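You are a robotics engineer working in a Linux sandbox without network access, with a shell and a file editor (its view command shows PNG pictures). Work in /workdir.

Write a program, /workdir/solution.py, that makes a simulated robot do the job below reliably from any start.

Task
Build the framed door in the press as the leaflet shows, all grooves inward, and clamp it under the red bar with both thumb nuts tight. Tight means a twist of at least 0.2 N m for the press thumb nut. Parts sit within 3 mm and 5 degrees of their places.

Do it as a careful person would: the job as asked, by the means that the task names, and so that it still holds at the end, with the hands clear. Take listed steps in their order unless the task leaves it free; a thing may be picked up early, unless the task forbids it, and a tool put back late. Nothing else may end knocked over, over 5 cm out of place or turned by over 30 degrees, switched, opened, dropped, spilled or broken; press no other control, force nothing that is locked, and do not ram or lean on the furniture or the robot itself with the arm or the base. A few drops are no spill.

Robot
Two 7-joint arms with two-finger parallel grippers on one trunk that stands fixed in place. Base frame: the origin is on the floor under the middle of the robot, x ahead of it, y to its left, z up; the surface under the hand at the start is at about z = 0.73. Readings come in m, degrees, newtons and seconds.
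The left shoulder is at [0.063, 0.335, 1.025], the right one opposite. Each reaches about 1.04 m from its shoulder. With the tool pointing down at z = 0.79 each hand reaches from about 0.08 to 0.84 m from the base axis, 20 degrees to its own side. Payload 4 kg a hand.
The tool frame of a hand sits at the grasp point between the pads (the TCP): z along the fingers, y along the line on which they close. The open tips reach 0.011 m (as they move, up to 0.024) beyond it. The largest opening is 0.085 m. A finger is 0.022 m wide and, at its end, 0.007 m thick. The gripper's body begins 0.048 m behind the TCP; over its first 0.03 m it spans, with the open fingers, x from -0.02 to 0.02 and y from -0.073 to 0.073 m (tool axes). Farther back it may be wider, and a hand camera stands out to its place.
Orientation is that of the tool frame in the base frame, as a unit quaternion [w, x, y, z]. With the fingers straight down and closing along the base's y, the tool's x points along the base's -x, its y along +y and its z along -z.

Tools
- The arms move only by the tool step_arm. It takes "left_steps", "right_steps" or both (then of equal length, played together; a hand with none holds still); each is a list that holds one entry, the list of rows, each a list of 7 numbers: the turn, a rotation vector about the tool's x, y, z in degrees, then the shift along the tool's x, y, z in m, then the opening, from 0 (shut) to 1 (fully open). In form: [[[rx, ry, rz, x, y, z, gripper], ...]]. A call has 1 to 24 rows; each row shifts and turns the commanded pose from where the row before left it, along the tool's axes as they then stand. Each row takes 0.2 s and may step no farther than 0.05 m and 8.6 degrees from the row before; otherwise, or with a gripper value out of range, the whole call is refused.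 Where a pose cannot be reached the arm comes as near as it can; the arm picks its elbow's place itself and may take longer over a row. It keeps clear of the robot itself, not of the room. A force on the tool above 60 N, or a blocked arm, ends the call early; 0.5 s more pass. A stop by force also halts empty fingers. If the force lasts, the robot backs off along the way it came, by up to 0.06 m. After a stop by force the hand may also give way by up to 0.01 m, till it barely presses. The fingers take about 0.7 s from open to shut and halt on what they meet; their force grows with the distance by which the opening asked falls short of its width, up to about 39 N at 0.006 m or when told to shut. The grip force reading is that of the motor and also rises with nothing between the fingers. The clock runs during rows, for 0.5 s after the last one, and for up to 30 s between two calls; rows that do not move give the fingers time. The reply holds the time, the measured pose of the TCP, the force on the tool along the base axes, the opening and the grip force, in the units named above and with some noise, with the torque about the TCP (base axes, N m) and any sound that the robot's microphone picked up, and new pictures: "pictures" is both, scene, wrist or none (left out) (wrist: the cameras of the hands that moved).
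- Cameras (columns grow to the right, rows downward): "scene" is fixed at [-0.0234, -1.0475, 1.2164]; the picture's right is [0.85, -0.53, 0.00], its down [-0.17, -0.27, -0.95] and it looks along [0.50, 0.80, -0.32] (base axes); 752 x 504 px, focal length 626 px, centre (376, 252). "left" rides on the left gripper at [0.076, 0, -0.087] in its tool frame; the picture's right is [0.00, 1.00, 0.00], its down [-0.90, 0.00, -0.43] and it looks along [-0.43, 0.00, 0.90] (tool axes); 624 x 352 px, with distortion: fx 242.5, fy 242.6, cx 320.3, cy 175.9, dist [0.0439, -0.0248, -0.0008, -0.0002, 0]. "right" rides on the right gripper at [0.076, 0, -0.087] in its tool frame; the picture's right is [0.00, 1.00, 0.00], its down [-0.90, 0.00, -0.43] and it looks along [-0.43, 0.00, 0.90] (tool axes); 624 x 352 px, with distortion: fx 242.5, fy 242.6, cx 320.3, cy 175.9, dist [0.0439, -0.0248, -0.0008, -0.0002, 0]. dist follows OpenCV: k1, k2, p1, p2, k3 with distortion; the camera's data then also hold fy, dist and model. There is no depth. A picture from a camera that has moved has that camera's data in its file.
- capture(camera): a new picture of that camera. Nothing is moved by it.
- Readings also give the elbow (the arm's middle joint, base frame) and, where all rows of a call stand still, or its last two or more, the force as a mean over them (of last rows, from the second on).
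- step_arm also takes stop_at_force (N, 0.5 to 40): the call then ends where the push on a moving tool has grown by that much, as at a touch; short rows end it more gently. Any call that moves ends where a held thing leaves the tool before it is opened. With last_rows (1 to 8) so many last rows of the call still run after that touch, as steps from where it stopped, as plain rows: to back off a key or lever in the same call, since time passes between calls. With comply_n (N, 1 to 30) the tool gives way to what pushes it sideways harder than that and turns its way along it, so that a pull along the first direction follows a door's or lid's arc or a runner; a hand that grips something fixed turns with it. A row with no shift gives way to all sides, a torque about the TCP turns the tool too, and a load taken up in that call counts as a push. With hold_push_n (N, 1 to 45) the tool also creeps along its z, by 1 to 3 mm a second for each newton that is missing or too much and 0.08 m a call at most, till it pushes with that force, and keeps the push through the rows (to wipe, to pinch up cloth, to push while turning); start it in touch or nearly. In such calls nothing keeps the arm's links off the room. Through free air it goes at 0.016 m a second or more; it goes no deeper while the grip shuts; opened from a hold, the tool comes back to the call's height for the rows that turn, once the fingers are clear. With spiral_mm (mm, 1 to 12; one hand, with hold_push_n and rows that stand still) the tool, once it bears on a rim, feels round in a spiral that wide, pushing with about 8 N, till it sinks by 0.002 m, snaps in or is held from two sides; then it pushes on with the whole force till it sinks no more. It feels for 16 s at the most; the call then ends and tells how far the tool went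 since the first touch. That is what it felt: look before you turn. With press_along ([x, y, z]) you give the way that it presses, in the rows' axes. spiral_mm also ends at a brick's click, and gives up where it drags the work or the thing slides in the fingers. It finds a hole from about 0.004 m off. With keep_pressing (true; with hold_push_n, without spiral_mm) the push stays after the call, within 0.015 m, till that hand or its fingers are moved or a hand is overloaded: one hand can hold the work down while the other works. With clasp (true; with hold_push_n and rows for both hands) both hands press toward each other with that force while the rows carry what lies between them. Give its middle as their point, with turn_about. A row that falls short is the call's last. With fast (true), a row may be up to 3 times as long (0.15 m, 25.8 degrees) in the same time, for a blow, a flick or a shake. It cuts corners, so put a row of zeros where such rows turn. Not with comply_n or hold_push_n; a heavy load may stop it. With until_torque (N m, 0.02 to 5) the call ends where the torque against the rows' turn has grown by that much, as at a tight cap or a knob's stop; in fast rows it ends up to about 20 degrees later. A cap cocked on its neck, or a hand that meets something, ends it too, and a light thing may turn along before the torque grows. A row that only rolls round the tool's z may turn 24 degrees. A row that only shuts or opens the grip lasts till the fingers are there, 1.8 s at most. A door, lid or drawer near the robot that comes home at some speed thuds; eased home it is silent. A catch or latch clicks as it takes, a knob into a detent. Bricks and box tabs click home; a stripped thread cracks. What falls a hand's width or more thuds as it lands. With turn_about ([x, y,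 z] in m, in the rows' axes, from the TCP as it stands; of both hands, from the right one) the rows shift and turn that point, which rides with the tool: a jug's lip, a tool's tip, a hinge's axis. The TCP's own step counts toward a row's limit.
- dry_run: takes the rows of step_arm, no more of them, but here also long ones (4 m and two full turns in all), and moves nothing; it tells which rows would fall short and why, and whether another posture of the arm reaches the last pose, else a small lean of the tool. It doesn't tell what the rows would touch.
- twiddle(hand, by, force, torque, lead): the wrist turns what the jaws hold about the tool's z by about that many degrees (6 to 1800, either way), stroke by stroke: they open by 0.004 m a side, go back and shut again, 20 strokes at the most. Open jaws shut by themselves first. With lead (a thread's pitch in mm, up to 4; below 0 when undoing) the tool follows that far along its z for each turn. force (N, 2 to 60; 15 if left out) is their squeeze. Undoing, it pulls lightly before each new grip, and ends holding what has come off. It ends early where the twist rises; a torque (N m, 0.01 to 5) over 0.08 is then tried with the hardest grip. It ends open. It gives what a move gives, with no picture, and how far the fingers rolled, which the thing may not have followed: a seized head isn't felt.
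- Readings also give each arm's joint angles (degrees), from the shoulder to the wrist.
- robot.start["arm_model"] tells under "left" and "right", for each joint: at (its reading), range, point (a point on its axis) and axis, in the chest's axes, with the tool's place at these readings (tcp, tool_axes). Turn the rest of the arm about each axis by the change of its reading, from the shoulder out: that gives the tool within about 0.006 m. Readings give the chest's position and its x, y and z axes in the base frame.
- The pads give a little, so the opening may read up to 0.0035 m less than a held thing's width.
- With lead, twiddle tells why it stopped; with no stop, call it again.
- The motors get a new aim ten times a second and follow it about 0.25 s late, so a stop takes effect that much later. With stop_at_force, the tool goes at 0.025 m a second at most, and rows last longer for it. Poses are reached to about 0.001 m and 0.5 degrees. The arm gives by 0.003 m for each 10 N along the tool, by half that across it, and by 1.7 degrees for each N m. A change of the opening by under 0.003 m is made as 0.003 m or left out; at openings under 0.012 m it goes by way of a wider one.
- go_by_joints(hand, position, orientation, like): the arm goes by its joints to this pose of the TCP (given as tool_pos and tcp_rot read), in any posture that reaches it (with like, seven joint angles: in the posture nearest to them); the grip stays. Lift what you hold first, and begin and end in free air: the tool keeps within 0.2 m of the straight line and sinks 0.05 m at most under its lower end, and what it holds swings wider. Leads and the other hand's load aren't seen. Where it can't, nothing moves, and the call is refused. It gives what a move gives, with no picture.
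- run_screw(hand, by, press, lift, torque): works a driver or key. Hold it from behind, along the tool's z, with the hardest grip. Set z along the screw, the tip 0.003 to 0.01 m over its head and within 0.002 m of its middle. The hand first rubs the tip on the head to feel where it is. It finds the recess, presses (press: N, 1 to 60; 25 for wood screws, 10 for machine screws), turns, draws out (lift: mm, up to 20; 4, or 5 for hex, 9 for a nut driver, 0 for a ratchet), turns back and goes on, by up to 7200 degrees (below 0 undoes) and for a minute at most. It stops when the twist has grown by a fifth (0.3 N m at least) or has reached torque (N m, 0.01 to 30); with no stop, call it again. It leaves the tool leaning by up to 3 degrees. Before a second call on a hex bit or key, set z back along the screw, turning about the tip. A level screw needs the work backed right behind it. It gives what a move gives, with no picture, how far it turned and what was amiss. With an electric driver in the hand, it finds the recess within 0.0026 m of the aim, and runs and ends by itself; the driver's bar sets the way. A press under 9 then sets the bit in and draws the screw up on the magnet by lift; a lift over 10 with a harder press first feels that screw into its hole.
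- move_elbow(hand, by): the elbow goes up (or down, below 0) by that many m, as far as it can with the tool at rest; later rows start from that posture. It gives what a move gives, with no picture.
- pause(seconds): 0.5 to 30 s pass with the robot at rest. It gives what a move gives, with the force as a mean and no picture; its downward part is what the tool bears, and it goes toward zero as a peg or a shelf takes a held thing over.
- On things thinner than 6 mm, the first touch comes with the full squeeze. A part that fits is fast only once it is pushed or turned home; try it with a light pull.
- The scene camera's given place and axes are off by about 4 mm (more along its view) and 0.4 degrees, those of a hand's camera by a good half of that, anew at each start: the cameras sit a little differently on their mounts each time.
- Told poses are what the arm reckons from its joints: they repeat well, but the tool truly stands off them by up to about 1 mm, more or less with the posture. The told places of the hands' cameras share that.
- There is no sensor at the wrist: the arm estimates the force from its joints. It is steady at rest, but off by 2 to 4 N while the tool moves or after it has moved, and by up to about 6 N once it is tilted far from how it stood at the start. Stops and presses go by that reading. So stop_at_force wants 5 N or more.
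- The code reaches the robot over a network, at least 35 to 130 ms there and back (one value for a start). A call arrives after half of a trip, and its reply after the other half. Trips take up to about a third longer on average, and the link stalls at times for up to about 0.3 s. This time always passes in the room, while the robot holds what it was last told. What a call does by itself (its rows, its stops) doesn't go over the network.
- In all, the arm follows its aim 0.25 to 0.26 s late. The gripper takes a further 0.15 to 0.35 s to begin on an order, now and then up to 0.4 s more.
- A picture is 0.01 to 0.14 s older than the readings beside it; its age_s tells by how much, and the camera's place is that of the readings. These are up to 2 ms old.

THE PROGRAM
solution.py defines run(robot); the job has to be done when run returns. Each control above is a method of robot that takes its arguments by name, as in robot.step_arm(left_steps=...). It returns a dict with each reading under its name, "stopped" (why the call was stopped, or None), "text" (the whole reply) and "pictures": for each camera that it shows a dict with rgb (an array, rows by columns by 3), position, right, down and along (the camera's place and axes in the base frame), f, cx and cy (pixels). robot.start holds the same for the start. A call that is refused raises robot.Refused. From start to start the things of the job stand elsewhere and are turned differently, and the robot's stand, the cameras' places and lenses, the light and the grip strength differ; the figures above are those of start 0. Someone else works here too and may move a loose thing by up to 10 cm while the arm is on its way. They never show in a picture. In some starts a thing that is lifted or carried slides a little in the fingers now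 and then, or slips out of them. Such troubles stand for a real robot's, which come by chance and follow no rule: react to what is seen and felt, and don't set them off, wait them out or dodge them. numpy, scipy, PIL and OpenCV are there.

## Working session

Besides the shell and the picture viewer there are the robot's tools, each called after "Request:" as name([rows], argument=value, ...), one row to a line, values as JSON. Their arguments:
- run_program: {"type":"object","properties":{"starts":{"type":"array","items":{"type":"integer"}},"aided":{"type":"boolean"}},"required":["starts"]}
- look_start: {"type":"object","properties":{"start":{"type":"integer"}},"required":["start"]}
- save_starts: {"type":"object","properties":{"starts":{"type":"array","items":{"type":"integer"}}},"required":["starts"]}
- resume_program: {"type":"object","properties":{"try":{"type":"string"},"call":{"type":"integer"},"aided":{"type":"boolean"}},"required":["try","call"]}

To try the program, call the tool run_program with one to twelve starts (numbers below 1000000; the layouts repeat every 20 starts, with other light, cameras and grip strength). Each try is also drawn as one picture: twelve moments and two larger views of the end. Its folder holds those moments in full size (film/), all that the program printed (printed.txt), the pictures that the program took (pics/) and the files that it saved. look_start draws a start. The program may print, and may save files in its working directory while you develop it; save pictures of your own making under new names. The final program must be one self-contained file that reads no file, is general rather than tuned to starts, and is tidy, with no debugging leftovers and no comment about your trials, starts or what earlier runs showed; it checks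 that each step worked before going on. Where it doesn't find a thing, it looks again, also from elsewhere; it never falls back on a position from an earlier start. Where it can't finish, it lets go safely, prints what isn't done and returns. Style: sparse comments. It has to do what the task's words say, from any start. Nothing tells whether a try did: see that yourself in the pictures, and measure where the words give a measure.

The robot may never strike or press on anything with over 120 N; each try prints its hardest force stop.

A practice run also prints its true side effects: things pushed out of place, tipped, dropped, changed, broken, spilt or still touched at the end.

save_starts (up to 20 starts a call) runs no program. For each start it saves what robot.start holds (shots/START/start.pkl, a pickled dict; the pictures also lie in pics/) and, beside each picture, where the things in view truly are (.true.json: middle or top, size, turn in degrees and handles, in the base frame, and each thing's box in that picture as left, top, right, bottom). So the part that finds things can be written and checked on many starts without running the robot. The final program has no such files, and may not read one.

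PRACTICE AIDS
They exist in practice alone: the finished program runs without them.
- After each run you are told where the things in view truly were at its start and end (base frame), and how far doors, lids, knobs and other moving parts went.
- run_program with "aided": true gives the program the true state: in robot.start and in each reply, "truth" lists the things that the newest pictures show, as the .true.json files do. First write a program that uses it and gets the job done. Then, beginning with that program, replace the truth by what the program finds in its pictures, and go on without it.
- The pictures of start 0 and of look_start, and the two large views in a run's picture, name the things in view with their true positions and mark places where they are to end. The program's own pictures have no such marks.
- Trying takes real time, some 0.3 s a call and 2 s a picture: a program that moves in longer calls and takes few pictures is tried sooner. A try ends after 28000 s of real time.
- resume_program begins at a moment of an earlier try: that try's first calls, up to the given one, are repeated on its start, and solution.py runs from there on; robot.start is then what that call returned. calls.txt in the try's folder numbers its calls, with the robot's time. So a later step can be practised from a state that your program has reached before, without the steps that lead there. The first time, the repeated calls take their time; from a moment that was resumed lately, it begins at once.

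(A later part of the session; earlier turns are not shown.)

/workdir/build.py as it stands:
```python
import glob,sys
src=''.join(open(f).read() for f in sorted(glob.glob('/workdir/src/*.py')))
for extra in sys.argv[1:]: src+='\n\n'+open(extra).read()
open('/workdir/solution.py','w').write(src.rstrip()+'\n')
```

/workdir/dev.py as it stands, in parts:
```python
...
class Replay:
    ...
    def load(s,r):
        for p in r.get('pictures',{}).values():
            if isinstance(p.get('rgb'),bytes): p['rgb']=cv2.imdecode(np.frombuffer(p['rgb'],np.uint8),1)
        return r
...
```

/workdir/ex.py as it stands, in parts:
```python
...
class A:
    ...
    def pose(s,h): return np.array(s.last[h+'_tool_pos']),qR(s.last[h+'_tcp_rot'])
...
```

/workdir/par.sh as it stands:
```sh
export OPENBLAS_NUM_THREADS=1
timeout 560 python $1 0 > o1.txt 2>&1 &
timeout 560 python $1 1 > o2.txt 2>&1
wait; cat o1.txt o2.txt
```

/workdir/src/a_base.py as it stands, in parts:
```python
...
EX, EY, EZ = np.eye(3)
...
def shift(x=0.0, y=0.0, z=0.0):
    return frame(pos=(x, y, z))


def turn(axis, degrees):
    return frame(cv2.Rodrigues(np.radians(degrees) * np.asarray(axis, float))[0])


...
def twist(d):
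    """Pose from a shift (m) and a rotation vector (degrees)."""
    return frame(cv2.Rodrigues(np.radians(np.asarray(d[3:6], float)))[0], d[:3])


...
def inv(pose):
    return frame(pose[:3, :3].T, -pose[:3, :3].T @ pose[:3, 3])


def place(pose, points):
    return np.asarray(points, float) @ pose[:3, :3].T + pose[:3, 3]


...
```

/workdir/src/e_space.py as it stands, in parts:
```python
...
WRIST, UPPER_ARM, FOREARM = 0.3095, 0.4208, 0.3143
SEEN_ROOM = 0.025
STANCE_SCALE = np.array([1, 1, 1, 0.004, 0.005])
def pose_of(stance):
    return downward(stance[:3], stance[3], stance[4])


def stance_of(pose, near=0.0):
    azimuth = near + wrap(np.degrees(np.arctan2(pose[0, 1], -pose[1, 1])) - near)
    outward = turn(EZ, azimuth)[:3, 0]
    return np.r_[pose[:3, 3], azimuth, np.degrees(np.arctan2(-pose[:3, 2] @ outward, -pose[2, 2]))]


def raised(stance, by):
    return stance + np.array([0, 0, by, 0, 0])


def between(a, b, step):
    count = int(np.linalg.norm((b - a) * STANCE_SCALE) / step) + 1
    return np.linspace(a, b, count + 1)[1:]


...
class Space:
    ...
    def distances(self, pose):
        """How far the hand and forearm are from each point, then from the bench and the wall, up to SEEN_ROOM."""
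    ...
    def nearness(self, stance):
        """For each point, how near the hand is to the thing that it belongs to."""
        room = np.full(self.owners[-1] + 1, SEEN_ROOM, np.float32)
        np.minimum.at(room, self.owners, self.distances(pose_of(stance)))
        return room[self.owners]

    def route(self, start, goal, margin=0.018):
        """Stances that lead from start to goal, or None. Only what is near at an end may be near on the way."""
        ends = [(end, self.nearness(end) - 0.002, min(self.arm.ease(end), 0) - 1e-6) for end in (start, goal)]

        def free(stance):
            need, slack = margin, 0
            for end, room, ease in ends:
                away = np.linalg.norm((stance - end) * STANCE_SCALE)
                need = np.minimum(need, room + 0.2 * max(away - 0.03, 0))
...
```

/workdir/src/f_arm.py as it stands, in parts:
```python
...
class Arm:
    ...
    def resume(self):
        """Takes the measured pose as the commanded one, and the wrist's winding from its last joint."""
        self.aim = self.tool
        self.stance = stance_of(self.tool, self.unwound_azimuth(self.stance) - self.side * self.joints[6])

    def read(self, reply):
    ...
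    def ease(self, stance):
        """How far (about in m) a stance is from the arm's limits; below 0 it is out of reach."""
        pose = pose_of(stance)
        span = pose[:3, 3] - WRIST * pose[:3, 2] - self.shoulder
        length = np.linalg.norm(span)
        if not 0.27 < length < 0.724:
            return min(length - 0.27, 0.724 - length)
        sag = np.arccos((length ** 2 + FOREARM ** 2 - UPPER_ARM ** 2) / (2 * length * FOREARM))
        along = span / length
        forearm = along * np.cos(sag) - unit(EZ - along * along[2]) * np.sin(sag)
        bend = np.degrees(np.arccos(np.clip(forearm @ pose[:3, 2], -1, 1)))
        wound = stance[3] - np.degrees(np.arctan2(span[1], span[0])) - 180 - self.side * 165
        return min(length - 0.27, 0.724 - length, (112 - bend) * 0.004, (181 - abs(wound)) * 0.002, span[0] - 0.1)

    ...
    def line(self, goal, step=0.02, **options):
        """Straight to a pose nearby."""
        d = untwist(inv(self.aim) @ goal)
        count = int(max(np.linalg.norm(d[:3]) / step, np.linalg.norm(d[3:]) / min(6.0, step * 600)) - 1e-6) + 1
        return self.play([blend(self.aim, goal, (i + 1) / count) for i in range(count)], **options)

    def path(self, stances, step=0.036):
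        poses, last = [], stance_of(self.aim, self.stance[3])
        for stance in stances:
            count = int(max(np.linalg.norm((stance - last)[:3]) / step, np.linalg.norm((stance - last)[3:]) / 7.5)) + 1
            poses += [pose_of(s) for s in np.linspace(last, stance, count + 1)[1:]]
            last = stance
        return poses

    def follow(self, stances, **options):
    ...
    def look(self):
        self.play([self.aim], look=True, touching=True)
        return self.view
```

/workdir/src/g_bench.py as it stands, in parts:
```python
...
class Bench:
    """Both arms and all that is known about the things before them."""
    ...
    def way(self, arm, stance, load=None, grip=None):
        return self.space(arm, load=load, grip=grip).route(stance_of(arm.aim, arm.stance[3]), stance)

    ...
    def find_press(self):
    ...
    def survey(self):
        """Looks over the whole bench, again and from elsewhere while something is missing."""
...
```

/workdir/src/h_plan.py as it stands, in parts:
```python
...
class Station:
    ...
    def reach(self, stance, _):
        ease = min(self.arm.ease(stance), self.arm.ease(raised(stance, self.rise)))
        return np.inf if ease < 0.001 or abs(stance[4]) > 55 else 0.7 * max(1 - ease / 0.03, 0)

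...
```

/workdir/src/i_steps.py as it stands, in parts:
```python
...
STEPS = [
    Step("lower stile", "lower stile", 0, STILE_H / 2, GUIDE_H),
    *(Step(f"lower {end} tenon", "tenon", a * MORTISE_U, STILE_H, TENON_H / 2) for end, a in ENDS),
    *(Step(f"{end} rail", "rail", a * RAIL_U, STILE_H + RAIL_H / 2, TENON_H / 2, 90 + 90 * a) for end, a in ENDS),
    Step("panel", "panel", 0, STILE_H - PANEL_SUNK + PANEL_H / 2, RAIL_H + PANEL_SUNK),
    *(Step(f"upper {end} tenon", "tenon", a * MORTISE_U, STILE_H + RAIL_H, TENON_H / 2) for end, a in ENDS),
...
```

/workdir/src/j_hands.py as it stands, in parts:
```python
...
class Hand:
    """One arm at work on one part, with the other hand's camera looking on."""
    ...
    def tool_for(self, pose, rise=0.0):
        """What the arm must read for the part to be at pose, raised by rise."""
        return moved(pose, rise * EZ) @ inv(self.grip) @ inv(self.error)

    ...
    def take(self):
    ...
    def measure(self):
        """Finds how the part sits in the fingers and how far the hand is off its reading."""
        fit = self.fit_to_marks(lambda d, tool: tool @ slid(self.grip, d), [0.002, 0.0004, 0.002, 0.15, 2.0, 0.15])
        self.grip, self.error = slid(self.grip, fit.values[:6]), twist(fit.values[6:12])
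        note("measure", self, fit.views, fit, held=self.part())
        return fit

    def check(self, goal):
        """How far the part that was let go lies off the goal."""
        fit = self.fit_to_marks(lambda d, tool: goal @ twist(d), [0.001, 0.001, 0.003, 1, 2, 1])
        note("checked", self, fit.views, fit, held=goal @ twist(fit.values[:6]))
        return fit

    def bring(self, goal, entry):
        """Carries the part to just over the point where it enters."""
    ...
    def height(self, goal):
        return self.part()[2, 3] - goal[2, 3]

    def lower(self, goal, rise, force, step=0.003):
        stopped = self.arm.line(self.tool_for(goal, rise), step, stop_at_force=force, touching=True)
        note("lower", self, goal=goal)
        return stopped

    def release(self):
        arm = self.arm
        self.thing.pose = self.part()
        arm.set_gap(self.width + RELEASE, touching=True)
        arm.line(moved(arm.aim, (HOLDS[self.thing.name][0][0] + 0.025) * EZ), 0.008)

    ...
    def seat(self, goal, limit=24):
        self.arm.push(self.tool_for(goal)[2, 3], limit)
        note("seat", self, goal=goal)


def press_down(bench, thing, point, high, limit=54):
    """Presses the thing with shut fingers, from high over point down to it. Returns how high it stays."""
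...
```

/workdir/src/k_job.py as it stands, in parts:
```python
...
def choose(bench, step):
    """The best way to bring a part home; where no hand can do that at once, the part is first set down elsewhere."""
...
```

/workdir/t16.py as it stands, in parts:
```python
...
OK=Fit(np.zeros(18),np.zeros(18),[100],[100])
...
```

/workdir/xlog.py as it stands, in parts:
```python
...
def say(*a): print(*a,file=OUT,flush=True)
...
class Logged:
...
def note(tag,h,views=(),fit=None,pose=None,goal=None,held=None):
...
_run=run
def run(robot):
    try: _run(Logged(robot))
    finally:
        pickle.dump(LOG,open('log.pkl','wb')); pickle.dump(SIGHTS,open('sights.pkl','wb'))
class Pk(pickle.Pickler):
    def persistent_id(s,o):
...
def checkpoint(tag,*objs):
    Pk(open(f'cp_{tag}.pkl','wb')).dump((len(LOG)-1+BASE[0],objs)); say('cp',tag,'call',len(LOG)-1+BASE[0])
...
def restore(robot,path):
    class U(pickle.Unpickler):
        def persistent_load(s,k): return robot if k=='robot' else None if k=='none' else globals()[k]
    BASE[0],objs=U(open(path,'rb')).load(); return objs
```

```bash
cd /workdir && python - <<'E'
s=open('src/e_space.py').read()
a=s.index('    def route(self')
s=s[:a]+'''    def route(self, start, goal):
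        """Stances that lead from start to goal, or None. Only what is near at an end may be near on the way."""
        ends = [(end, self.nearness(end) - 0.002, min(self.arm.ease(end), 0) - 1e-6) for end in (start, goal)]

        def free(stance):
            need, slack = MARGIN, 0
            for end, room, ease in ends:
                away = span(stance, end)
                need = np.minimum(need, room + 0.2 * max(away - 0.03, 0))
                slack = min(slack, ease + 0.5 * max(away - 0.05, 0))
            return self.arm.ease(stance) >= slack and (self.distances(pose_of(stance)) >= need).all()

        def joined(a, b):
            stances = between(a, b)
            return all(free(s) for s in (*stances[4::6], *stances))

        rng = np.random.default_rng(1)
        for a, b in sorted(itertools.product((0, 0.04, 0.09, 0.15, 0.22), repeat=2), key=sum):
            chain = [start] + [raised(end, by) for end, by in ((start, a), (goal, b)) if by] + [goal]
            if all(map(joined, chain, chain[1:])):
                return chain[1:]
        chain = explore(start, goal, free, rng)
        for _ in range(150 if chain else 0):
            i, j = sorted(rng.choice(len(chain) - 1, 2))
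            a, b = (chain[k] + rng.uniform() * (chain[k + 1] - chain[k]) for k in (i, j))
            shorter = chain[:i + 1] + [a, b] + chain[j + 1:]
            if effort(shorter) < effort(chain) and joined(a, b):
                chain = shorter
        return chain and chain[1:]


def effort(chain):
    return sum(span(a, b) + 0.01 for a, b in zip(chain, chain[1:]))


def explore(start, goal, free, rng):
    """Grows a tree of free stances from each end till they meet; returns the chain through both, or None."""
    trees = [[[start]], [[goal]]]

    def grow(tree, target, steps):
        branch = tree[np.argmin(span(np.array([b[-1] for b in tree]), target))]
        passed = list(itertools.takewhile(free, between(branch[-1], target)[:steps]))
        tree += [branch + [stance] for stance in passed[::-5][::-1]]
        return bool(passed)

    for i in range(1500):
        here, there = trees[i % 2], trees[1 - i % 2]
        target = here[rng.integers(len(here))][-1] + rng.normal(size=5) * (0.12, 0.12, 0.1, 35, 15) + (0, 0, 0.04, 0, 0)
        target[4] = np.clip(target[4], -55, 55)
        if grow(here, target, 10) and grow(there, here[-1][-1], None) and span(here[-1][-1], there[-1][-1]) < 1e-9:
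            return trees[0][-1] + trees[1][-1][-2::-1]
    return None
'''
s=s.replace('''def between(a, b, step):
    count = int(np.linalg.norm((b - a) * STANCE_SCALE) / step) + 1
    return np.linspace(a, b, count + 1)[1:]
''','''def span(a, b):
    return np.linalg.norm((b - a) * STANCE_SCALE, axis=-1)


def between(a, b):
    return np.linspace(a, b, int(span(a, b) / 0.012) + 2)[1:]
''').replace("SEEN_ROOM = 0.025","SEEN_ROOM, MARGIN = 0.025, 0.021")
open('src/e_space.py','w').write(s)
s=open('src/f_arm.py').read()
s=s.replace('''        span = pose[:3, 3] - WRIST * pose[:3, 2] - self.shoulder
        length = np.linalg.norm(span)''','''        reach = pose[:3, 3] - WRIST * pose[:3, 2] - self.shoulder
        length = np.linalg.norm(reach)''').replace("along = span / length","along = reach / length").replace("np.arctan2(span[1], span[0])","np.arctan2(reach[1], reach[0])").replace("span[0] - 0.1)","reach[0] - 0.1)")
s=s.replace('''            poses += [pose_of(s) for s in np.linspace(last, stance, count + 1)[1:]]
            last = stance
        return poses
''','''            poses += [pose_of(s) for s in np.linspace(last, stance, count + 1)[1:]] + [pose_of(stance)]
            last = stance
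        return poses[:-1]
''')
open('src/f_arm.py','w').write(s)
E
bash par.sh t16.py | cut -c1-200
```

```text
0 [ 0.48 -0.18] 19 1707 l:L3/0.0 t:R11/0.7 t:L11/0.7 r:R11/0.2 rD:L11/0.2 p:R3/0.0 t:R3/0.7 t:R3/0.7 u:L19/0.6 b:R3/0.8 n:R0/1.2 n:L0/1.2
2 [ 0.48 -0.03] 17 1724 l:L3/0.0 t:R11/0.7 t:L11/0.7 r:L11/0.2 r:L11/0.7 p:R3/0.0 t:L3/0.7 t:L3/0.7 u:L3/0.2 b:R3/0.4 n:R-0/1.2 nD:L-0/1.2
4 [ 0.63 -0.08] 17 1633 l:R3/0.0 t:R11/0.7 t:L11/0.7 r:L35/0.6 r:L7/0.3 p:R3/0.1 t:R27/1.0/NOWATCH t:L3/0.7 u:R3/0.2 b:R3/0.4 n:R0/1.2 nD:L-0/1.2
6 [ 0.58 -0.08] 15 1691 l:L3/0.0 t:R11/0.7 t:L11/0.7 r:L23/0.5 r:L11/0.2 p:R3/0.0 t:R23/1.0 t:L3/0.7 u:R3/0.2 b:R3/0.4 n:R-0/1.2 nD:L0/1.2
8 [ 0.53 -0.13] 10 1572 l:R3/0.2 t:L19/0.8 t:L11/0.7 r:R11/0.2 r:R3/0.3 p:R3/0.0 t:R3/0.7 t:L3/0.7 u:R3/0.5 b:R3/0.4 n:R-0/1.2 n:L0/1.2
10 [ 0.63 -0.08] 16 1616 l:R3/0.0 t:L31/1.1 t:L11/0.7 r:L35/0.6 r:L7/0.3 p:R7/0.4 t:L39/1.2 t:L3/0.7 u:R3/0.6 b:R3/0.9 n:R0/1.2 nD:L0/1.2
12 [ 0.48 -0.18] 10 1621 l:L3/0.0 t:R11/0.7 t:L11/0.7 r:R11/0.2 r:L11/0.2 p:R3/0.0 t:R3/0.7 t:L3/0.7 u:R19/0.5 b:R3/0.4 n:R-0/1.2 n:R0/1.2
14 [ 0.48 -0.13] 10 1577 l:L3/0.0 t:L11/0.7 t:L11/0.7 r:L15/0.2 r:L3/0.3 p:R3/0.0 t:R3/0.7 t:L3/0.7 u:L-1/0.3 b:R3/0.4 n:R-0/1.2 n:R0/1.2
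16 [ 0.48 -0.03] 9 1590 l:L3/0.0 t:L11/0.7 t:L11/0.7 r:L11/0.2 r:L11/0.2 p:R3/0.0 t:L3/0.7 t:L3/0.7 u:L3/0.2 b:R3/0.4 n:R0/1.2 n:L0/1.2
18 [ 0.63 -0.13] 24 1802 l:R3/0.0 t:R11/1.3 t:L11/1.1 r:L43/0.9 r:L3/0.3 p:R3/0.0 t:R23/1.0 t:L11/0.7 u:R3/0.2 b:R3/0.9 nD:R0/1.2 nD:L-0/1.5
1 [ 0.53 -0.18] 10 1598 l:R3/0.0 t:R11/0.7 t:L19/0.9 r:R11/0.2 r:L11/0.2 p:R3/0.0 t:R3/0.7 t:L3/0.7 u:R3/0.2 b:R7/1.4 n:R-0/1.2 n:R-0/1.2
3 [ 0.48 -0.03] 11 1613 l:R-5/0.2 t:L11/0.7 t:L11/0.7 r:R11/0.2 r:L11/0.2 p:R3/0.0 t:L3/0.7 t:L3/0.7 u:L3/0.2 b:R3/0.4 n:R0/1.2 n:R0/1.5
5 [ 0.48 -0.18] 13 1602 l:R19/0.5 t:R11/0.7 t:L11/0.7 r:R11/0.3 r:L-25/0.6 p:R3/0.0 t:R3/0.7 t:L3/0.7 u:L-5/0.4 b:R3/0.4 n:R-0/1.2 n:R0/1.2
7 [ 0.58 -0.13] 12 1575 l:R3/0.0 t:R11/0.7 t:L11/0.7 r:L31/0.6 r:L11/0.2 p:R3/0.0 t:R15/0.8 t:L3/0.7 u:R3/0.2 b:R3/0.8 n:R0/1.2 n:R-0/1.6
9 [ 0.64 -0.13] 28 1848 l:R3/0.0 t:R11/0.7 t:R11/0.7 rD:R11/0.2 rD:R11/0.2 p:R3/0.0 t:R3/0.7 t:L11/0.7 u:R3/0.2 b:R3/0.4 n:R0/1.2 nD:L-0/1.6
11 [ 0.63 -0.18] 9 1579 l:R3/0.0 t:R11/0.7 t:R23/1.0 r:R3/0.9 r:L11/0.9 p:R3/0.1 t:R3/0.7 t:L15/0.8 u:R3/0.2 b:R3/0.4 n:R0/1.2 n:R0/1.8
13 [ 0.59 -0.08] 16 1698 l:L3/0.0 t:R11/0.7 t:L11/0.7 r:R11/0.2 r:L11/0.2 p:R3/0.0 t:R15/0.8 t:L3/0.7 u:R3/0.2 b:R3/1.0 n:R0/1.2 nD:L-0/1.2
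15 [ 0.48 -0.08] 9 1639 l:R11/0.4 t:L15/0.7 t:R23/0.9 r:R11/0.2 r:L11/0.2 p:R3/0.0 t:R3/0.7 t:L3/0.7 u:L3/1.0 b:R3/0.4 n:R0/1.2 n:L-0/1.2
17 [ 0.48 -0.03] 9 1569 l:L3/0.0 t:L11/0.7 t:L11/0.7 r:L11/0.2 r:L11/0.2 p:R3/0.0 t:L3/0.7 t:L3/0.7 u:L3/0.2 b:R3/0.4 n:R0/1.2 n:R-0/2.1
19 [ 0.58 -0.13] 8 1479 l:R3/0.0 t:R11/0.7 t:L11/0.7 r:R15/0.2 r:R3/0.3 p:R3/0.0 t:R3/0.7 t:L3/0.7 u:R3/0.2 b:R3/0.4 n:R-0/1.2 n:R0/1.8
```

```bash
cd /workdir && python - <<'E'
s=open('xlog.py').read()
s=s.replace('''    try: _run(Logged(robot))
''','''    try: _run(Logged(robot))
    except Exception:
        import traceback; say(''.join(l for l in traceback.format_exc().splitlines(1) if '^^' not in l and '~~' not in l)); print('FAILED')
''')
open('xlog.py','w').write(s)
s=open('src/j_hands.py').read()
s=s.replace('''    def release(self):''','''    def sweep_in(self, goal, entry, side):
        """Sets the leaning panel's lower edge on the rails and draws it across till it drops into their grooves."""
        foot = goal @ shift(z=self.shape.lo[2])
        for across, rise, roll in ((0.0012, 0.003, 7), (0.0012, -0.0025, 7), (-0.003, -0.003, 7), (0, -0.007, 0)):
            pose = foot @ shift(0, side * across, entry + rise) @ turn(EX, side * roll) @ inv(foot) @ goal
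            self.arm.line(self.tool_for(pose), 0.002, touching=True)
            note("sweep", self, goal=goal)

    def release(self):''')
open('src/j_hands.py','w').write(s)
E
cat > x2.py <<'E'
def run(robot):
    b=Bench(robot); b.find_press(); say('missing',b.survey())
    for k,st in enumerate(STEPS):
        checkpoint(k,b)
        m=choose(b,st)
        say('==',st.label,m.arm.name,stance_of(m.goal@inv(m.grip))[3:].round())
        h=Hand(b,m); h.take()
        h.bring(m.goal,st.entry)
        checkpoint(f'h{k}',b,h,m.goal)
        if st.name=='nut': return
        if st.name=='lower stile': h.lower(m.goal,0.017,10,0.0015)
        else:
            if st.name=='panel': h.sweep_in(m.goal,st.entry,1); h.measure()
            h.lower(m.goal,-0.003,10)
            if h.height(m.goal)>min(st.entry-0.003,0.02): 
                h.measure(); return
            if st.name in('tenon','rail'): h.seat(m.goal,24)
        h.release(); f=h.check(m.goal); m.thing.pose=m.goal@twist(f.values[:6])
        if f.values[2]>0.0012:
            say('pressed',press_down(b,m.thing,place(m.goal,(0,0,m.thing.shape.hi[2])),f.values[2])); h.check(m.goal)
        m.thing.pose=m.goal; m.thing.fixed=True
E
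python build.py x2.py xlog.py
```

```text
(no output)
```

Request:
run_program(starts=[22,24], aided=true)

```text
start 22: the program ran to its end; ended at 606 s after 286 calls; force stops 0; side effects: frame nut1 is still touched; picture: runs/017_start22/film.png
truly, at the start (base frame, m): door stile middle [0.301, 0.142, 0.752], turned -89.0 degrees; door stile middle [0.28, -0.196, 0.752], turned -90.0 degrees; door rail middle [0.348, 0.284, 0.78], turned -56.0 degrees; door rail middle [0.513, 0.34, 0.78], turned 92.0 degrees; loose tenon middle [0.414, 0.383, 0.755], turned -90.0 degrees; loose tenon middle [0.414, 0.331, 0.755], turned -90.0 degrees; loose tenon middle [0.414, 0.279, 0.755], turned -90.0 degrees; loose tenon middle [0.414, 0.227, 0.755], turned -90.0 degrees; centre panel middle [0.583, -0.35, 0.793], turned -87.0 degrees; clamp bar middle [0.361, -0.067, 0.741], turned -92.0 degrees; press thumb nut middle [0.294, -0.442, 0.739], turned -26.0 degrees; press thumb nut middle [0.45, -0.282, 0.739], turned -92.0 degrees; leaflet middle [0.622, 0.365, 0.875], turned -90.0 degrees; rail holder middle [0.438, 0.305, 0.739], turned -90.0 degrees
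truly, at the end (base frame, m): door stile middle [0.483, -0.03, 0.77], turned 90.0 degrees; door stile middle [0.483, -0.03, 0.915], turned -90.0 degrees; door rail middle [0.483, -0.158, 0.843], turned 91.0 degrees; door rail middle [0.482, 0.097, 0.843], turned -90.0 degrees; centre panel middle [0.482, -0.03, 0.842], turned 90.0 degrees; clamp bar middle [0.482, -0.03, 0.949], turned 90.0 degrees; press thumb nut middle [0.294, -0.442, 0.739], turned -26.0 degrees; press thumb nut middle [0.482, -0.208, 0.988], turned 15.0 degrees; panel holder middle [0.583, -0.35, 0.742], turned -87.0 degrees

start 24: the program ran to its end; ended at 452 s after 206 calls; force stops 0; side effects: frame tenon0 is still touched; picture: runs/017_start24/film.png
truly, at the start (base frame, m): door stile middle [0.434, 0.214, 0.752], turned -90.0 degrees; door stile middle [0.45, -0.271, 0.752], turned -97.0 degrees; door rail middle [0.497, 0.271, 0.78], turned 35.0 degrees; door rail middle [0.513, 0.412, 0.78], turned 30.0 degrees; loose tenon middle [0.564, 0.333, 0.755], turned -90.0 degrees; loose tenon middle [0.564, 0.281, 0.755], turned -90.0 degrees; loose tenon middle [0.564, 0.229, 0.755], turned -90.0 degrees; loose tenon middle [0.564, 0.177, 0.755], turned -90.0 degrees; centre panel middle [0.743, -0.292, 0.793], turned -128.0 degrees; clamp bar middle [0.531, -0.084, 0.741], turned -86.0 degrees; press thumb nut middle [0.731, -0.15, 0.739], turned -94.0 degrees; press thumb nut middle [0.502, -0.523, 0.739], turned 109.0 degrees; rail holder middle [0.588, 0.255, 0.739], turned -90.0 degrees; leaflet middle [0.75, 0.278, 0.875], turned -84.0 degrees
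truly, at the end (base frame, m): door stile middle [0.633, -0.08, 0.77], turned 90.0 degrees; door stile middle [0.45, -0.271, 0.752], turned -97.0 degrees; door rail middle [0.633, -0.207, 0.843], turned 90.0 degrees; door rail middle [0.633, 0.048, 0.843], turned -90.0 degrees; loose tenon middle [0.633, 0.047, 0.909], turned 90.0 degrees; loose tenon middle [0.633, -0.206, 0.892], turned 90.0 degrees; centre panel middle [0.633, -0.079, 0.842], turned -90.0 degrees; clamp bar middle [0.531, -0.084, 0.741], turned -86.0 degrees; press thumb nut middle [0.731, -0.15, 0.739], turned -94.0 degrees; press thumb nut middle [0.502, -0.523, 0.739], turned 109.0 degrees; leaflet middle [0.75, 0.278, 0.875], turned -84.0 degrees; rail holder middle [0.588, 0.255, 0.739], turned -90.0 degrees; panel holder middle [0.743, -0.292, 0.742], turned -128.0 degrees
```

```bash
cd /workdir; for d in runs/017*; do echo $d; grep -v '^    \[\|^cp\|shut' $d/notes.txt | cut -c1-130; done
```

```text
runs/017_start22
missing []
== lower stile right [-90.   3.]
16 hover lower stile r d[-0.3 0 0.2 0 0 0] 185/185
26 measure lower stile r 70/72 200/296 118/121 705/778 v[-0.6 -0.1 2.0 0 -1.2 0] e[-0.2 0.1 0]
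28 lower lower stile r off[0 0.3 17.2 -0.1 -0.3 -0.2] gap18.1 F[2.0 1.0 -1.0] 
32 checked lower stile r 185/185 296/310 271/282 653/714 v[0.2 0.1 0.4 -0.2 0 0.1] e[-0.1 0.1 0]
== lower right tenon left [90. 11.]
37 hover tenon l d[-0.4 -0.2 0 0 0 1.5] 79/105
48 measure tenon l 43/44 87/108 308/316 734/815 v[-0.7 0 0.2 0 0.7 0] e[0.2 -0.6 -0.1]
50 lower tenon l off[-0.1 -0.5 14.0 -0.2 -0.2 0.1] gap8.0 F[-1.0 2.0 -2.0] row 7 
57 seat tenon l off[-0.3 -0.5 9.3 -0.2 0.1 0.1] gap8.0 F[-1.0 2.0 -1.0] 
61 checked tenon l 47/97 51/89 329/338 740/827 v[0.1 0.1 0 0.5 -0.6 0.2] e[0.3 -0.3 -0.3]
== lower left tenon right [-90.  11.]
64 hover tenon r d[-0.6 0.1 0.1 0 0 -2.2] 87/105
73 measure tenon r 41/42 72/101 302/310 756/841 v[-0.6 -0.1 1.2 0 0.8 0] e[-0.3 -0.1 0.1]
75 lower tenon r off[0.1 -0.3 11.8 -0.2 -0.4 0.2] gap8.0 F[2.0 2.0 -1.0] row 8 
82 seat tenon r off[0.3 -0.1 9.1 -0.1 -0.3 0.2] gap8.0 F[1.0 2.0 -1.0] 
86 checked tenon r 88/107 91/114 350/357 741/840 v[-0.1 0 9.2 0.2 -1.2 0] e[0 0 0]
pressed 0.0003066692545369287
99 checked tenon r 85/97 80/97 327/341 754/840 v[0.3 0.6 0 -1.3 -0.8 -0.1] e[-0.2 0 0]
== right rail right [90. 11.]
101 hover rail r d[0 0.1 -0.4 0 0 0.4] 207/209
111 measure rail r 149/153 107/111 291/303 701/763 v[0 -0.1 0.3 -0.1 0.2 0] e[0.4 0.2 -0.1]
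113 lower rail r off[0.1 -0.9 8.4 0.2 -0.1 -0.2] gap18.1 F[2.0 0 -1.0] row 9 
117 seat rail r off[0.4 -0.6 8.3 0.2 -0.1 -0.2] gap18.1 F[2.0 0 0] 
121 checked rail r 205/209 164/174 330/348 705/759 v[0.6 0 8.2 0 0.1 0.1] e[0.5 0.1 0.1]
pressed 0.0004304681736543303
133 checked rail r 189/194 161/174 264/289 703/759 v[0.4 0.6 0.3 0.1 -0.1 0.4] e[0.5 0.2 0.1]
== left rail left [90.  7.]
136 hover rail l d[-0.2 0.4 -0.2 0 0 0.6] 166/166
146 measure rail l 12/29 167/199 379/459 590/621 v[-0.2 0.2 0.2 0 0.1 0] e[0.2 -0.4 0]
148 lower rail l off[0.3 0.1 0.3 0 -0.1 -0.2] gap18.1 F[0 2.0 3.0] 
150 seat rail l off[0.6 -0.3 0.5 0 -0.2 -0.1] gap18.1 F[-1.0 2.0 -2.0] 
154 checked rail l 67/90 216/252 549/622 612/658 v[-0.1 -0.8 0.3 0.2 -0.1 0.3] e[0.4 -0.5 0.2]
== panel right [-90.   3.]
157 hover panel r d[-1.1 -0.1 0.1 0 0 0] 59/68
167 measure panel r 29/30 98/137 333/352 596/640 v[0.6 -0.2 2.6 0.1 -0.2 0] e[0 -0.3 -0.2]
169 sweep panel r off[-0.2 -6.7 110.9 6.6 -0.1 -0.3] gap6.1 F[1.0 2.0 -2.0] 
170 sweep panel r off[-0.2 -5.9 105.0 6.5 0 -0.3] gap6.1 F[1.0 0 -1.0] 
171 sweep panel r off[-0.3 -10.2 104.1 6.7 0 -0.3] gap6.1 F[1.0 1.0 0] 
172 sweep panel r off[-0.1 0.2 100.4 0 -0.1 -0.2] gap6.1 F[-1.0 1.0 0] 
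174 measure panel r 25/30 87/138 324/347 589/641 v[-0.1 0 1.3 0 0.4 0] e[-0.1 -0.3 -0.1]
176 lower panel r off[0.4 -0.1 -1.1 -0.2 -0.3 -0.1] gap6.1 F[2.0 1.0 3.0] 
180 checked panel r 60/68 73/78 295/303 526/570 v[-0.1 0.4 -1.5 0.4 0.2 0] e[-0.2 -0.8 0.3]
== upper right tenon left [90.  3.]
183 hover tenon l d[-0.5 0.1 0 0 0 -2.3] 81/105
193 measure tenon l 29/31 65/97 278/333 726/790 v[-0.6 0 0.4 0 0.4 0] e[0.1 0.8 0.1]
195 lower tenon l off[0.1 0.6 10.3 0.6 -0.3 0] gap8.0 F[-2.0 1.0 -2.0] row 9 
203 seat tenon l off[-0.1 0 0.5 0.2 -0.1 0] gap8.0 F[0 1.0 -1.0] 
207 checked tenon l 79/97 73/96 304/348 719/790 v[0 -0.4 -0.3 -0.1 -1.2 -0.1] e[0 0.4 0]
== upper left tenon left [-90.   3.]
209 hover tenon l d[0.2 -0.4 0 0 0 0.8] 86/105
219 measure tenon l 25/33 70/93 280/322 329/347 v[0.4 0.3 1.1 0 -1.3 0] e[-0.1 -0.5 0.2]
221 lower tenon l off[0.1 0.9 12.7 0.4 0 0.1] gap8.0 F[0 2.0 0] row 7 
229 seat tenon l off[0.1 0.2 0.3 0.2 0.2 0.1] gap8.0 F[-1.0 0 0] 
233 checked tenon l 85/97 77/96 312/355 343/361 v[-0.3 -0.5 -0.1 0.3 -0.8 -0.1] e[0.1 -0.4 0.4]
== upper stile left [-90.   3.]
235 hover upper stile l d[0.4 0.1 -0.1 0 0 0] 79/79
244 measure upper stile l 25/27 160/166 114/132 530/566 v[0.7 0.1 3.3 0.1 -3.2 0.1] e[0 -0.6 -0.3]
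246 lower upper stile l off[-0.2 -0.7 0.6 -0.2 -0.1 0] gap18.1 F[-3.0 3.0 4.0] 
250 checked upper stile l 67/68 179/183 238/249 529/566 v[0.2 -0.1 0.2 -0.6 -0.1 0.1] e[-0.1 -0.4 0.1]
== red bar right [90.  3.]
253 hover bar r d[0.3 -0.1 0 0 0 0] 82/83
264 measure bar r 35/35 154/169 33/33 278/297 v[0.6 -0.1 1.7 -0.1 -0.1 0] e[0.1 1.2 1.0]
266 lower bar r off[1.1 0.4 -0.1 0.1 -0.5 0.1] gap30 F[2.0 2.0 2.0] 
270 checked bar r 85/87 154/166 86/88 237/262 v[0.2 -0.9 0.5 0.8 0.1 0] e[0.1 0.3 -0.1]
== right nut right [-70.   0.]
274 hover nut r d[0.3 -0.6 0.2 0 0 0] 81/99
285 measure nut r 37/55 50/70 302/335 20/26 v[0.1 -0.3 0.2 0 -1.7 0] e[0.2 -1.1 0.2]
runs/017_start24
missing []
== lower stile right [90.  3.]
17 hover lower stile r d[-0.7 -0.6 0 0 0 0] 185/185
27 measure lower stile r 73/75 296/309 110/130 779/819 v[-0.7 0 0.7 0 -0.1 0.1] e[0.5 -0.1 0.2]
29 lower lower stile r off[0 -0.3 16.4 0.2 0.1 -0.1] gap18.0 F[0 1.0 -1.0] 
33 checked lower stile r 185/185 291/313 274/283 659/702 v[-0.2 -0.1 0.3 0.2 0 0] e[0.4 -0.2 -0.3]
== lower right tenon right [90. 11.]
36 hover tenon r d[-0.7 -0.2 0 0 0 -0.4] 66/105
46 measure tenon r 42/47 65/77 304/311 687/722 v[-1.0 0.1 2.1 0 0.6 0] e[0.3 0.2 -0.3]
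48 lower tenon r off[0.1 0.7 8.8 0.1 0 0] gap7.9 F[-1.0 0 -1.0] row 9 
54 seat tenon r off[0.4 -0.1 0.2 0.1 0 -0.1] gap7.9 F[0 1.0 -1.0] 
58 checked tenon r 84/97 78/86 335/353 687/722 v[0.3 -0.4 0 -0.3 0.1 0.2] e[0.3 0.2 -0.4]
== lower left tenon left [-90.  11.]
60 hover tenon l d[0 0.1 0 0 0 -1.0] 72/105
69 measure tenon l 41/42 63/77 300/310 664/756 v[-0.4 0.2 0.4 0 0.9 0] e[-0.3 -0.3 0.2]
71 lower tenon l off[-0.3 -0.7 10.1 0 0 0] gap7.9 F[1.0 2.0 0] row 9 
79 seat tenon l off[0.1 0 -0.4 -0.2 0.3 0.1] gap7.9 F[0 3.0 3.0] 
83 checked tenon l 91/97 74/86 331/347 669/756 v[-0.2 0.1 0 0.3 -0.6 0] e[0 -0.2 0.2]
== right rail left [90. 35.]
86 hover rail l d[-0.4 -0.7 -0.1 0 0 -0.4] 207/209
96 measure rail l 126/126 84/93 206/225 701/745 v[-0.1 0.1 -0.3 0.2 -0.1 -0.1] e[0.5 0.2 0]
98 lower rail l off[-0.1 -0.1 0.2 -0.2 0 -0.1] gap18.0 F[0 1.0 5.0] 
101 seat rail l off[-0.5 -0.1 0.3 -0.2 0 -0.1] gap18.0 F[0 2.0 2.0] 
105 checked rail l 207/209 142/174 208/223 704/745 v[0.5 0.3 0.3 0 -0.1 0] e[0.1 0.2 0.2]
== left rail left [-90.   7.]
108 hover rail l d[0.6 -0.8 0 0 0 -0.1] 209/209
118 measure rail l 152/152 91/97 293/301 685/759 v[0.4 0.1 -0.1 -0.3 0.1 0.1] e[-0.2 -0.2 0.2]
120 lower rail l off[-0.4 0.2 0.5 0.1 -0.1 -0.2] gap18.0 F[0 0 6.0] 
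122 seat rail l off[-0.3 0.2 0.4 0.1 -0.3 -0.2] gap18.0 F[1.0 2.0 2.0] 
126 checked rail l 208/209 140/174 325/344 691/759 v[-0.2 0 0.4 0 0.2 -0.1] e[-0.1 -0.2 0.4]
== panel right [-90.   3.]
131 hover panel r d[0.3 0.8 0 0 0 -0.5] 48/68
140 measure panel r 27/30 123/132 328/338 488/520 v[0.3 -0.1 -1.0 0 0.2 0] e[0.1 0.3 -0.3]
142 sweep panel r off[0.3 -5.7 110.2 6.9 0.3 0.2] gap5.9 F[0 0 -1.0] 
143 sweep panel r off[0.2 -6.0 107.2 6.9 -0.2 0.4] gap5.9 F[0 -1.0 2.0] 
144 sweep panel r off[0 -9.5 106.7 7.1 -0.4 0.4] gap5.9 F[-2.0 -1.0 3.0] 
145 sweep panel r off[0.3 0.6 101.2 0.4 0.2 -0.1] gap5.9 F[1.0 0 -1.0] 
147 measure panel r 18/30 113/146 308/319 495/518 v[0.3 0 0.2 0 -0.3 -0.1] e[0 0 -0.4]
149 lower panel r off[1.2 -0.5 0.4 -0.2 0 0] gap5.9 F[-1.0 0 6.0] 
153 checked panel r 66/68 55/78 264/273 453/481 v[1.6 -0.3 -0.9 0 -0.4 0] e[-0.1 -0.1 0.2]
== upper right tenon right [90. 27.]
155 hover tenon r d[0.2 -0.4 0 0 0 -0.7] 75/103
165 measure tenon r 36/52 87/104 212/218 464/523 v[0.4 -0.1 0.6 0 -0.3 0] e[0.2 -0.1 -0.5]
167 lower tenon r off[-0.1 1.0 12.1 0.1 0 0] gap7.9 F[-1.0 0 0] row 7 
172 seat tenon r off[0 0.4 9.4 0.1 -0.1 -0.1] gap7.9 F[-1.0 2.0 -1.0] 
176 checked tenon r 92/107 84/104 237/245 473/523 v[-0.3 -0.2 9.6 -0.3 0 0] e[0 0.1 -0.2]
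pressed -0.000816272857481648
189 checked tenon r 76/95 68/88 297/332 461/523 v[-0.4 -0.5 -0.5 -0.1 0.8 0.2] e[-0.1 0 0.5]
== upper left tenon left [90. 11.]
192 hover tenon l d[-0.6 0.2 0 0 0 -1.0] 79/103
202 measure tenon l 15/16 54/66 338/388 564/596 v[0.1 0.5 -0.5 0 0.1 0] e[0.5 -0.2 0.2]
204 lower tenon l off[0.2 1.0 16.4 -0.1 -0.2 0] gap7.9 F[0 1.0 0] row 5 
206 measure tenon l 2/2 50/63 353/402 558/596 v[0 0.1 -1.0 0 -0.4 0] e[0.6 -0.3 0.3]
```

```bash
cd /workdir && grep '^cp' runs/017_start22/notes.txt | tr '\n' ' '
cat > x3.py <<'E'
def run(robot):
    b,h,goal=restore(robot,'/workdir/runs/017_start22/cp_h10.pkl'); a=h.arm; e=STEPS[10].entry
    h.lower(goal,e-0.005,6,0.0015)
    h.measure()
    for k in range(5):
        r=robot.twiddle(hand=a.name,by=360 if k==0 else 1800,lead=1.25,torque=0.3,force=15)
        a.read(r); say({k:v for k,v in r.items() if not k.startswith(('left','chest','truth','pictures','text'))}); note('tw',h,goal=goal)
        a.resume(); a.opening=a.gap
        say([t for t in h.helper.look() and h.helper.reply['truth'] if 'nut' in t['name']])
E
python build.py x3.py xlog.py
```

```text
cp 0 call 14 cp h0 call 27 cp 1 call 32 cp h1 call 49 cp 2 call 61 cp h2 call 74 cp 3 call 99 cp h3 call 112 cp 4 call 133 cp h4 call 147 cp 5 call 154 cp h5 call 168 cp 6 call 180 cp h6 call 194 cp 7 call 207 cp h7 call 220 cp 8 call 233 cp h8 call 245 cp 9 call 250 cp h9 call 265 cp 10 call 270 cp h10 call 286 
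```

Request:
resume_program(try="runs/017_start22", call=286, aided=true)

```text
start 22: the program ran to its end; ended at 821 s after 13 calls; force stops 0; side effects: none; picture: runs/018_start22/film.png
truly, at the start (base frame, m): door stile middle [0.301, 0.142, 0.752], turned -89.0 degrees; door stile middle [0.28, -0.196, 0.752], turned -90.0 degrees; door rail middle [0.348, 0.284, 0.78], turned -56.0 degrees; door rail middle [0.513, 0.34, 0.78], turned 92.0 degrees; loose tenon middle [0.414, 0.383, 0.755], turned -90.0 degrees; loose tenon middle [0.414, 0.331, 0.755], turned -90.0 degrees; loose tenon middle [0.414, 0.279, 0.755], turned -90.0 degrees; loose tenon middle [0.414, 0.227, 0.755], turned -90.0 degrees; centre panel middle [0.583, -0.35, 0.793], turned -87.0 degrees; clamp bar middle [0.361, -0.067, 0.741], turned -92.0 degrees; press thumb nut middle [0.294, -0.442, 0.739], turned -26.0 degrees; press thumb nut middle [0.45, -0.282, 0.739], turned -92.0 degrees; leaflet middle [0.622, 0.365, 0.875], turned -90.0 degrees; rail holder middle [0.438, 0.305, 0.739], turned -90.0 degrees
truly, at the end (base frame, m): door stile middle [0.483, -0.03, 0.77], turned 90.0 degrees; door stile middle [0.483, -0.03, 0.915], turned -90.0 degrees; door rail middle [0.483, -0.158, 0.843], turned 91.0 degrees; door rail middle [0.482, 0.097, 0.843], turned -90.0 degrees; centre panel middle [0.482, -0.03, 0.842], turned 90.0 degrees; clamp bar middle [0.482, -0.03, 0.949], turned 90.0 degrees; press thumb nut middle [0.294, -0.442, 0.739], turned -26.0 degrees; press thumb nut middle [0.483, -0.208, 0.969], turned -47.0 degrees; panel holder middle [0.583, -0.35, 0.742], turned -87.0 degrees
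```

```bash
cd /workdir; cat runs/018*/notes.txt
```

```text
1 lower nut r off[-0.1 -0.5 10.5 -0.3 0 0.1] gap26.0 F[4.0 -1.0 -2.0] 
3 measure nut r 40/54 47/68 267/298 16/22 v[0.1 0.2 -0.1 0 -0.3 0] e[0 -1.1 0.2]
{'stopped': None, 'clock': 643.1, 'right_tool_pos': [0.4827, -0.2077, 0.9983], 'right_tcp_rot': [0.005, 0.819, -0.574, 0.012], 'right_wrist_force': [2.2, 0.3, -0.7], 'right_mean force': [2.31, 0.22, -0.7], 'right_moment': [0.07, 0.29, -0.02], 'right_finger_gap': 0.0389, 'right_gripper_force': 0.0, 'right_joint angles': [23.7, 20.0, 9.4, 91.1, -1.9, 68.7, -84.3], 'right_elbow': [0.195, -0.2769, 1.42], 'fingers rolled': 360.0, 'strokes': 3}
4 tw nut r off[0.2 -0.9 9.8 -0.1 -0.7 -0.1] gap38.9 F[2.0 0 -1.0] 
[{'name': 'press thumb nut', 'centre': [0.294, -0.442, 0.739], 'size': [0.026, 0.026, 0.018], 'yaw': -26.0, 'tilt': 0, 'foot_top_z': [0.73, 0.748]}, {'name': 'press thumb nut', 'centre': [0.483, -0.208, 0.976], 'size': [0.026, 0.026, 0.018], 'yaw': 12.0, 'tilt': 0, 'foot_top_z': [0.967, 0.985]}]
{'stopped': None, 'clock': 704.6, 'right_tool_pos': [0.4833, -0.2077, 0.9951], 'right_tcp_rot': [-0.001, -0.256, 0.967, -0.008], 'right_wrist_force': [0.4, 1.4, -1.3], 'right_mean force': [0.39, 1.39, -1.3], 'right_moment': [-0.19, -0.02, 0.08], 'right_finger_gap': 0.0384, 'right_gripper_force': 0.2, 'right_joint angles': [35.9, 21.5, 27.4, 91.4, -9.3, 69.5, -157.2], 'right_elbow': [0.1909, -0.2431, 1.4149], 'fingers rolled': 800.0, 'strokes': 5}
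6 tw nut r off[-1.5 -1.0 6.6 -1.8 -1.1 -80.4] gap38.4 F[0 1.0 -1.0] 
[{'name': 'press thumb nut', 'centre': [0.294, -0.442, 0.739], 'size': [0.026, 0.026, 0.018], 'yaw': -26.0, 'tilt': 0, 'foot_top_z': [0.73, 0.748]}, {'name': 'press thumb nut', 'centre': [0.483, -0.208, 0.973], 'size': [0.026, 0.026, 0.018], 'yaw': -75.0, 'tilt': 0, 'foot_top_z': [0.964, 0.982]}]
{'stopped': None, 'clock': 777.9, 'right_tool_pos': [0.4831, -0.2079, 0.9933], 'right_tcp_rot': [-0.005, -0.252, 0.968, -0.005], 'right_wrist_force': [1.5, 0.1, -0.6], 'right_mean force': [1.57, 0.12, -0.63], 'right_moment': [0.09, 0.2, 0.04], 'right_finger_gap': 0.0384, 'right_gripper_force': 0.1, 'right_joint angles': [36.2, 22.0, 28.3, 91.2, -10.2, 70.0, -156.8], 'right_elbow': [0.193, -0.2401, 1.4141], 'fingers rolled': 900.0, 'strokes': 6}
8 tw nut r off[-1.5 -0.6 4.8 -1.2 -1.1 -80.8] gap38.4 F[2.0 0 -1.0] 
[{'name': 'press thumb nut', 'centre': [0.294, -0.442, 0.739], 'size': [0.026, 0.026, 0.018], 'yaw': -26.0, 'tilt': 0, 'foot_top_z': [0.73, 0.748]}, {'name': 'press thumb nut', 'centre': [0.483, -0.208, 0.97], 'size': [0.026, 0.026, 0.018], 'yaw': 105.0, 'tilt': 0, 'foot_top_z': [0.961, 0.979]}]
{'stopped': 'the twist at the wrist rose to the torque asked for', 'clock': 805.5, 'right_tool_pos': [0.4832, -0.2078, 0.9933], 'right_tcp_rot': [0.006, 0.841, -0.54, -0.001], 'right_wrist_force': [1.3, -1.1, -0.6], 'right_mean force': [1.34, -1.0, -0.71], 'right_moment': [0.18, 0.17, -0.11], 'right_finger_gap': 0.0384, 'right_gripper_force': 0.2, 'right_joint angles': [23.4, 21.0, 10.3, 90.6, -3.5, 69.3, -78.0], 'right_elbow': [0.2011, -0.2751, 1.417], 'fingers rolled': 141.0, 'strokes': 3}
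10 tw nut r off[0.5 -1.0 4.8 0.9 -1.9 4.5] gap38.4 F[1.0 -1.0 -1.0] t the 
[{'name': 'press thumb nut', 'centre': [0.294, -0.442, 0.739], 'size': [0.026, 0.026, 0.018], 'yaw': -26.0, 'tilt': 0, 'foot_top_z': [0.73, 0.748]}, {'name': 'press thumb nut', 'centre': [0.483, -0.208, 0.969], 'size': [0.026, 0.026, 0.018], 'yaw': -47.0, 'tilt': 0, 'foot_top_z': [0.96, 0.978]}]
{'stopped': 'the twist at the wrist rose to the torque asked for', 'clock': 820.3, 'right_tool_pos': [0.4832, -0.2078, 0.9932], 'right_tcp_rot': [-0.006, -0.663, 0.749, 0.0], 'right_wrist_force': [0.1, 1.8, -1.0], 'right_mean force': [0.12, 1.72, -0.99], 'right_moment': [-0.25, 0.06, -0.02], 'right_finger_gap': 0.0389, 'right_gripper_force': 0.0, 'right_joint angles': [28.0, 21.1, 16.8, 90.9, -6.0, 69.4, -107.1], 'right_elbow': [0.1982, -0.2629, 1.417], 'fingers rolled': 29.0, 'strokes': 2}
12 tw nut r off[-0.2 -1.2 4.7 0.3 -1.8 -27.0] gap38.9 F[0 2.0 -1.0] t the 
[{'name': 'press thumb nut', 'centre': [0.294, -0.442, 0.739], 'size': [0.026, 0.026, 0.018], 'yaw': -26.0, 'tilt': 0, 'foot_top_z': [0.73, 0.748]}, {'name': 'press thumb nut', 'centre': [0.483, -0.208, 0.969], 'size': [0.026, 0.026, 0.018], 'yaw': -47.0, 'tilt': 0, 'foot_top_z': [0.96, 0.978]}]
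```

```bash
cd /workdir
python - <<'E'
import pickle,glob,numpy as np
for d in glob.glob('runs/017*')+glob.glob('runs/016*'):
    log=pickle.load(open(d+'/log.pkl','rb')); print(d); seen=set()
    for i,(n,k,r) in enumerate(log):
        for key in r:
            if 'reach' in key or 'sound' in key or 'short' in key or 'heard' in key: print('  ',i,key,r[key])
        for h,s in (('left',1),('right',-1)):
            if h+'_steps' in k and np.linalg.norm(np.array(r[h+'_tool_pos'])-(.36,s*.52,1.15))<.01 and '017' in d: print('  ',i,h,r[h+'_joint angles'])
    print(list(log[20][2].keys()))if d.endswith('7_start22') else 0
E
```

```text
runs/017_start24
   1 left [-40.5, 5.9, -8.6, 81.4, 0.5, 92.7, 122.0]
   8 right [-12.1, 5.3, 23.5, 82.3, -2.3, 92.8, 125.4]
   15 left [-41.4, 6.2, -9.8, 81.4, 0.8, 92.7, 121.8]
   34 left [-40.2, 5.8, -8.1, 81.8, 0.4, 92.4, 122.1]
   59 right [-34.7, 5.4, -2.2, 81.8, 0.0, 92.6, 122.9]
   84 right [-32.4, 5.5, 0.4, 81.6, -0.2, 92.9, 122.7]
   106 right [-32.3, 5.4, 0.3, 81.8, -0.1, 92.7, 122.5]
   127 left [-49.7, 6.4, -20.3, 81.6, 2.3, 92.3, 119.7]
   128 left [-50.0, 6.4, -20.1, 81.6, 2.3, 92.3, 120.1]
   154 left [-52.9, 7.0, -24.1, 81.0, 3.0, 92.8, 119.3]
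   191 right [-51.1, 6.8, -21.6, 80.9, 2.5, 92.9, 120.0]
runs/017_start22
   1 left [81.6, -18.6, 92.2, 83.1, 18.6, 95.6, 102.6]
   8 right [-8.5, 5.3, 27.6, 82.3, -2.6, 92.9, 126.0]
   15 left [15.4, 6.5, 55.6, 83.1, -5.4, 93.1, 129.8]
   34 right [-7.5, 5.4, 28.4, 82.4, -2.5, 92.7, 125.7]
   63 left [-7.3, 5.6, 29.0, 82.3, -2.8, 93.1, 125.9]
   100 left [-10.9, 5.4, 24.9, 82.4, -2.3, 92.8, 125.3]
   134 right [-38.7, 6.0, -7.3, 81.3, 0.9, 92.8, 121.2]
   156 left [-6.0, 5.3, 30.3, 82.7, -2.9, 92.8, 126.2]
   182 right [-35.7, 6.0, -3.7, 81.2, 0.5, 93.1, 122.0]
   208 right [-19.7, 5.1, 14.9, 82.3, -1.5, 92.6, 124.2]
   234 right [-21.6, 5.2, 12.3, 82.0, -0.9, 92.8, 123.8]
   251 left [-15.0, 5.3, 19.2, 81.8, -1.5, 92.9, 124.1]
   271 left [13.4, 5.7, 51.5, 83.7, -4.3, 92.6, 129.1]
   272 left [12.6, 6.2, 52.0, 83.1, -4.8, 92.9, 128.8]
['stopped', 'clock', 'left_tool_pos', 'left_tcp_rot', 'left_wrist_force', 'left_moment', 'left_finger_gap', 'left_gripper_force', 'left_joint angles', 'left_elbow', 'right_tool_pos', 'right_tcp_rot', 'right_wrist_force', 'right_moment', 'right_finger_gap', 'right_gripper_force', 'right_joint angles', 'right_elbow', "right joints allow a turn about the tool's z of", 'chest position', 'chest axes', 'truth', 'pictures']
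runs/016_start22
runs/016_start23
   85 right hand out of reach, approached as far as the arm can row 1 (row 1: the arm would meet the other arm; short by 0.024 m and 1.0 degrees)
runs/016_start24
```

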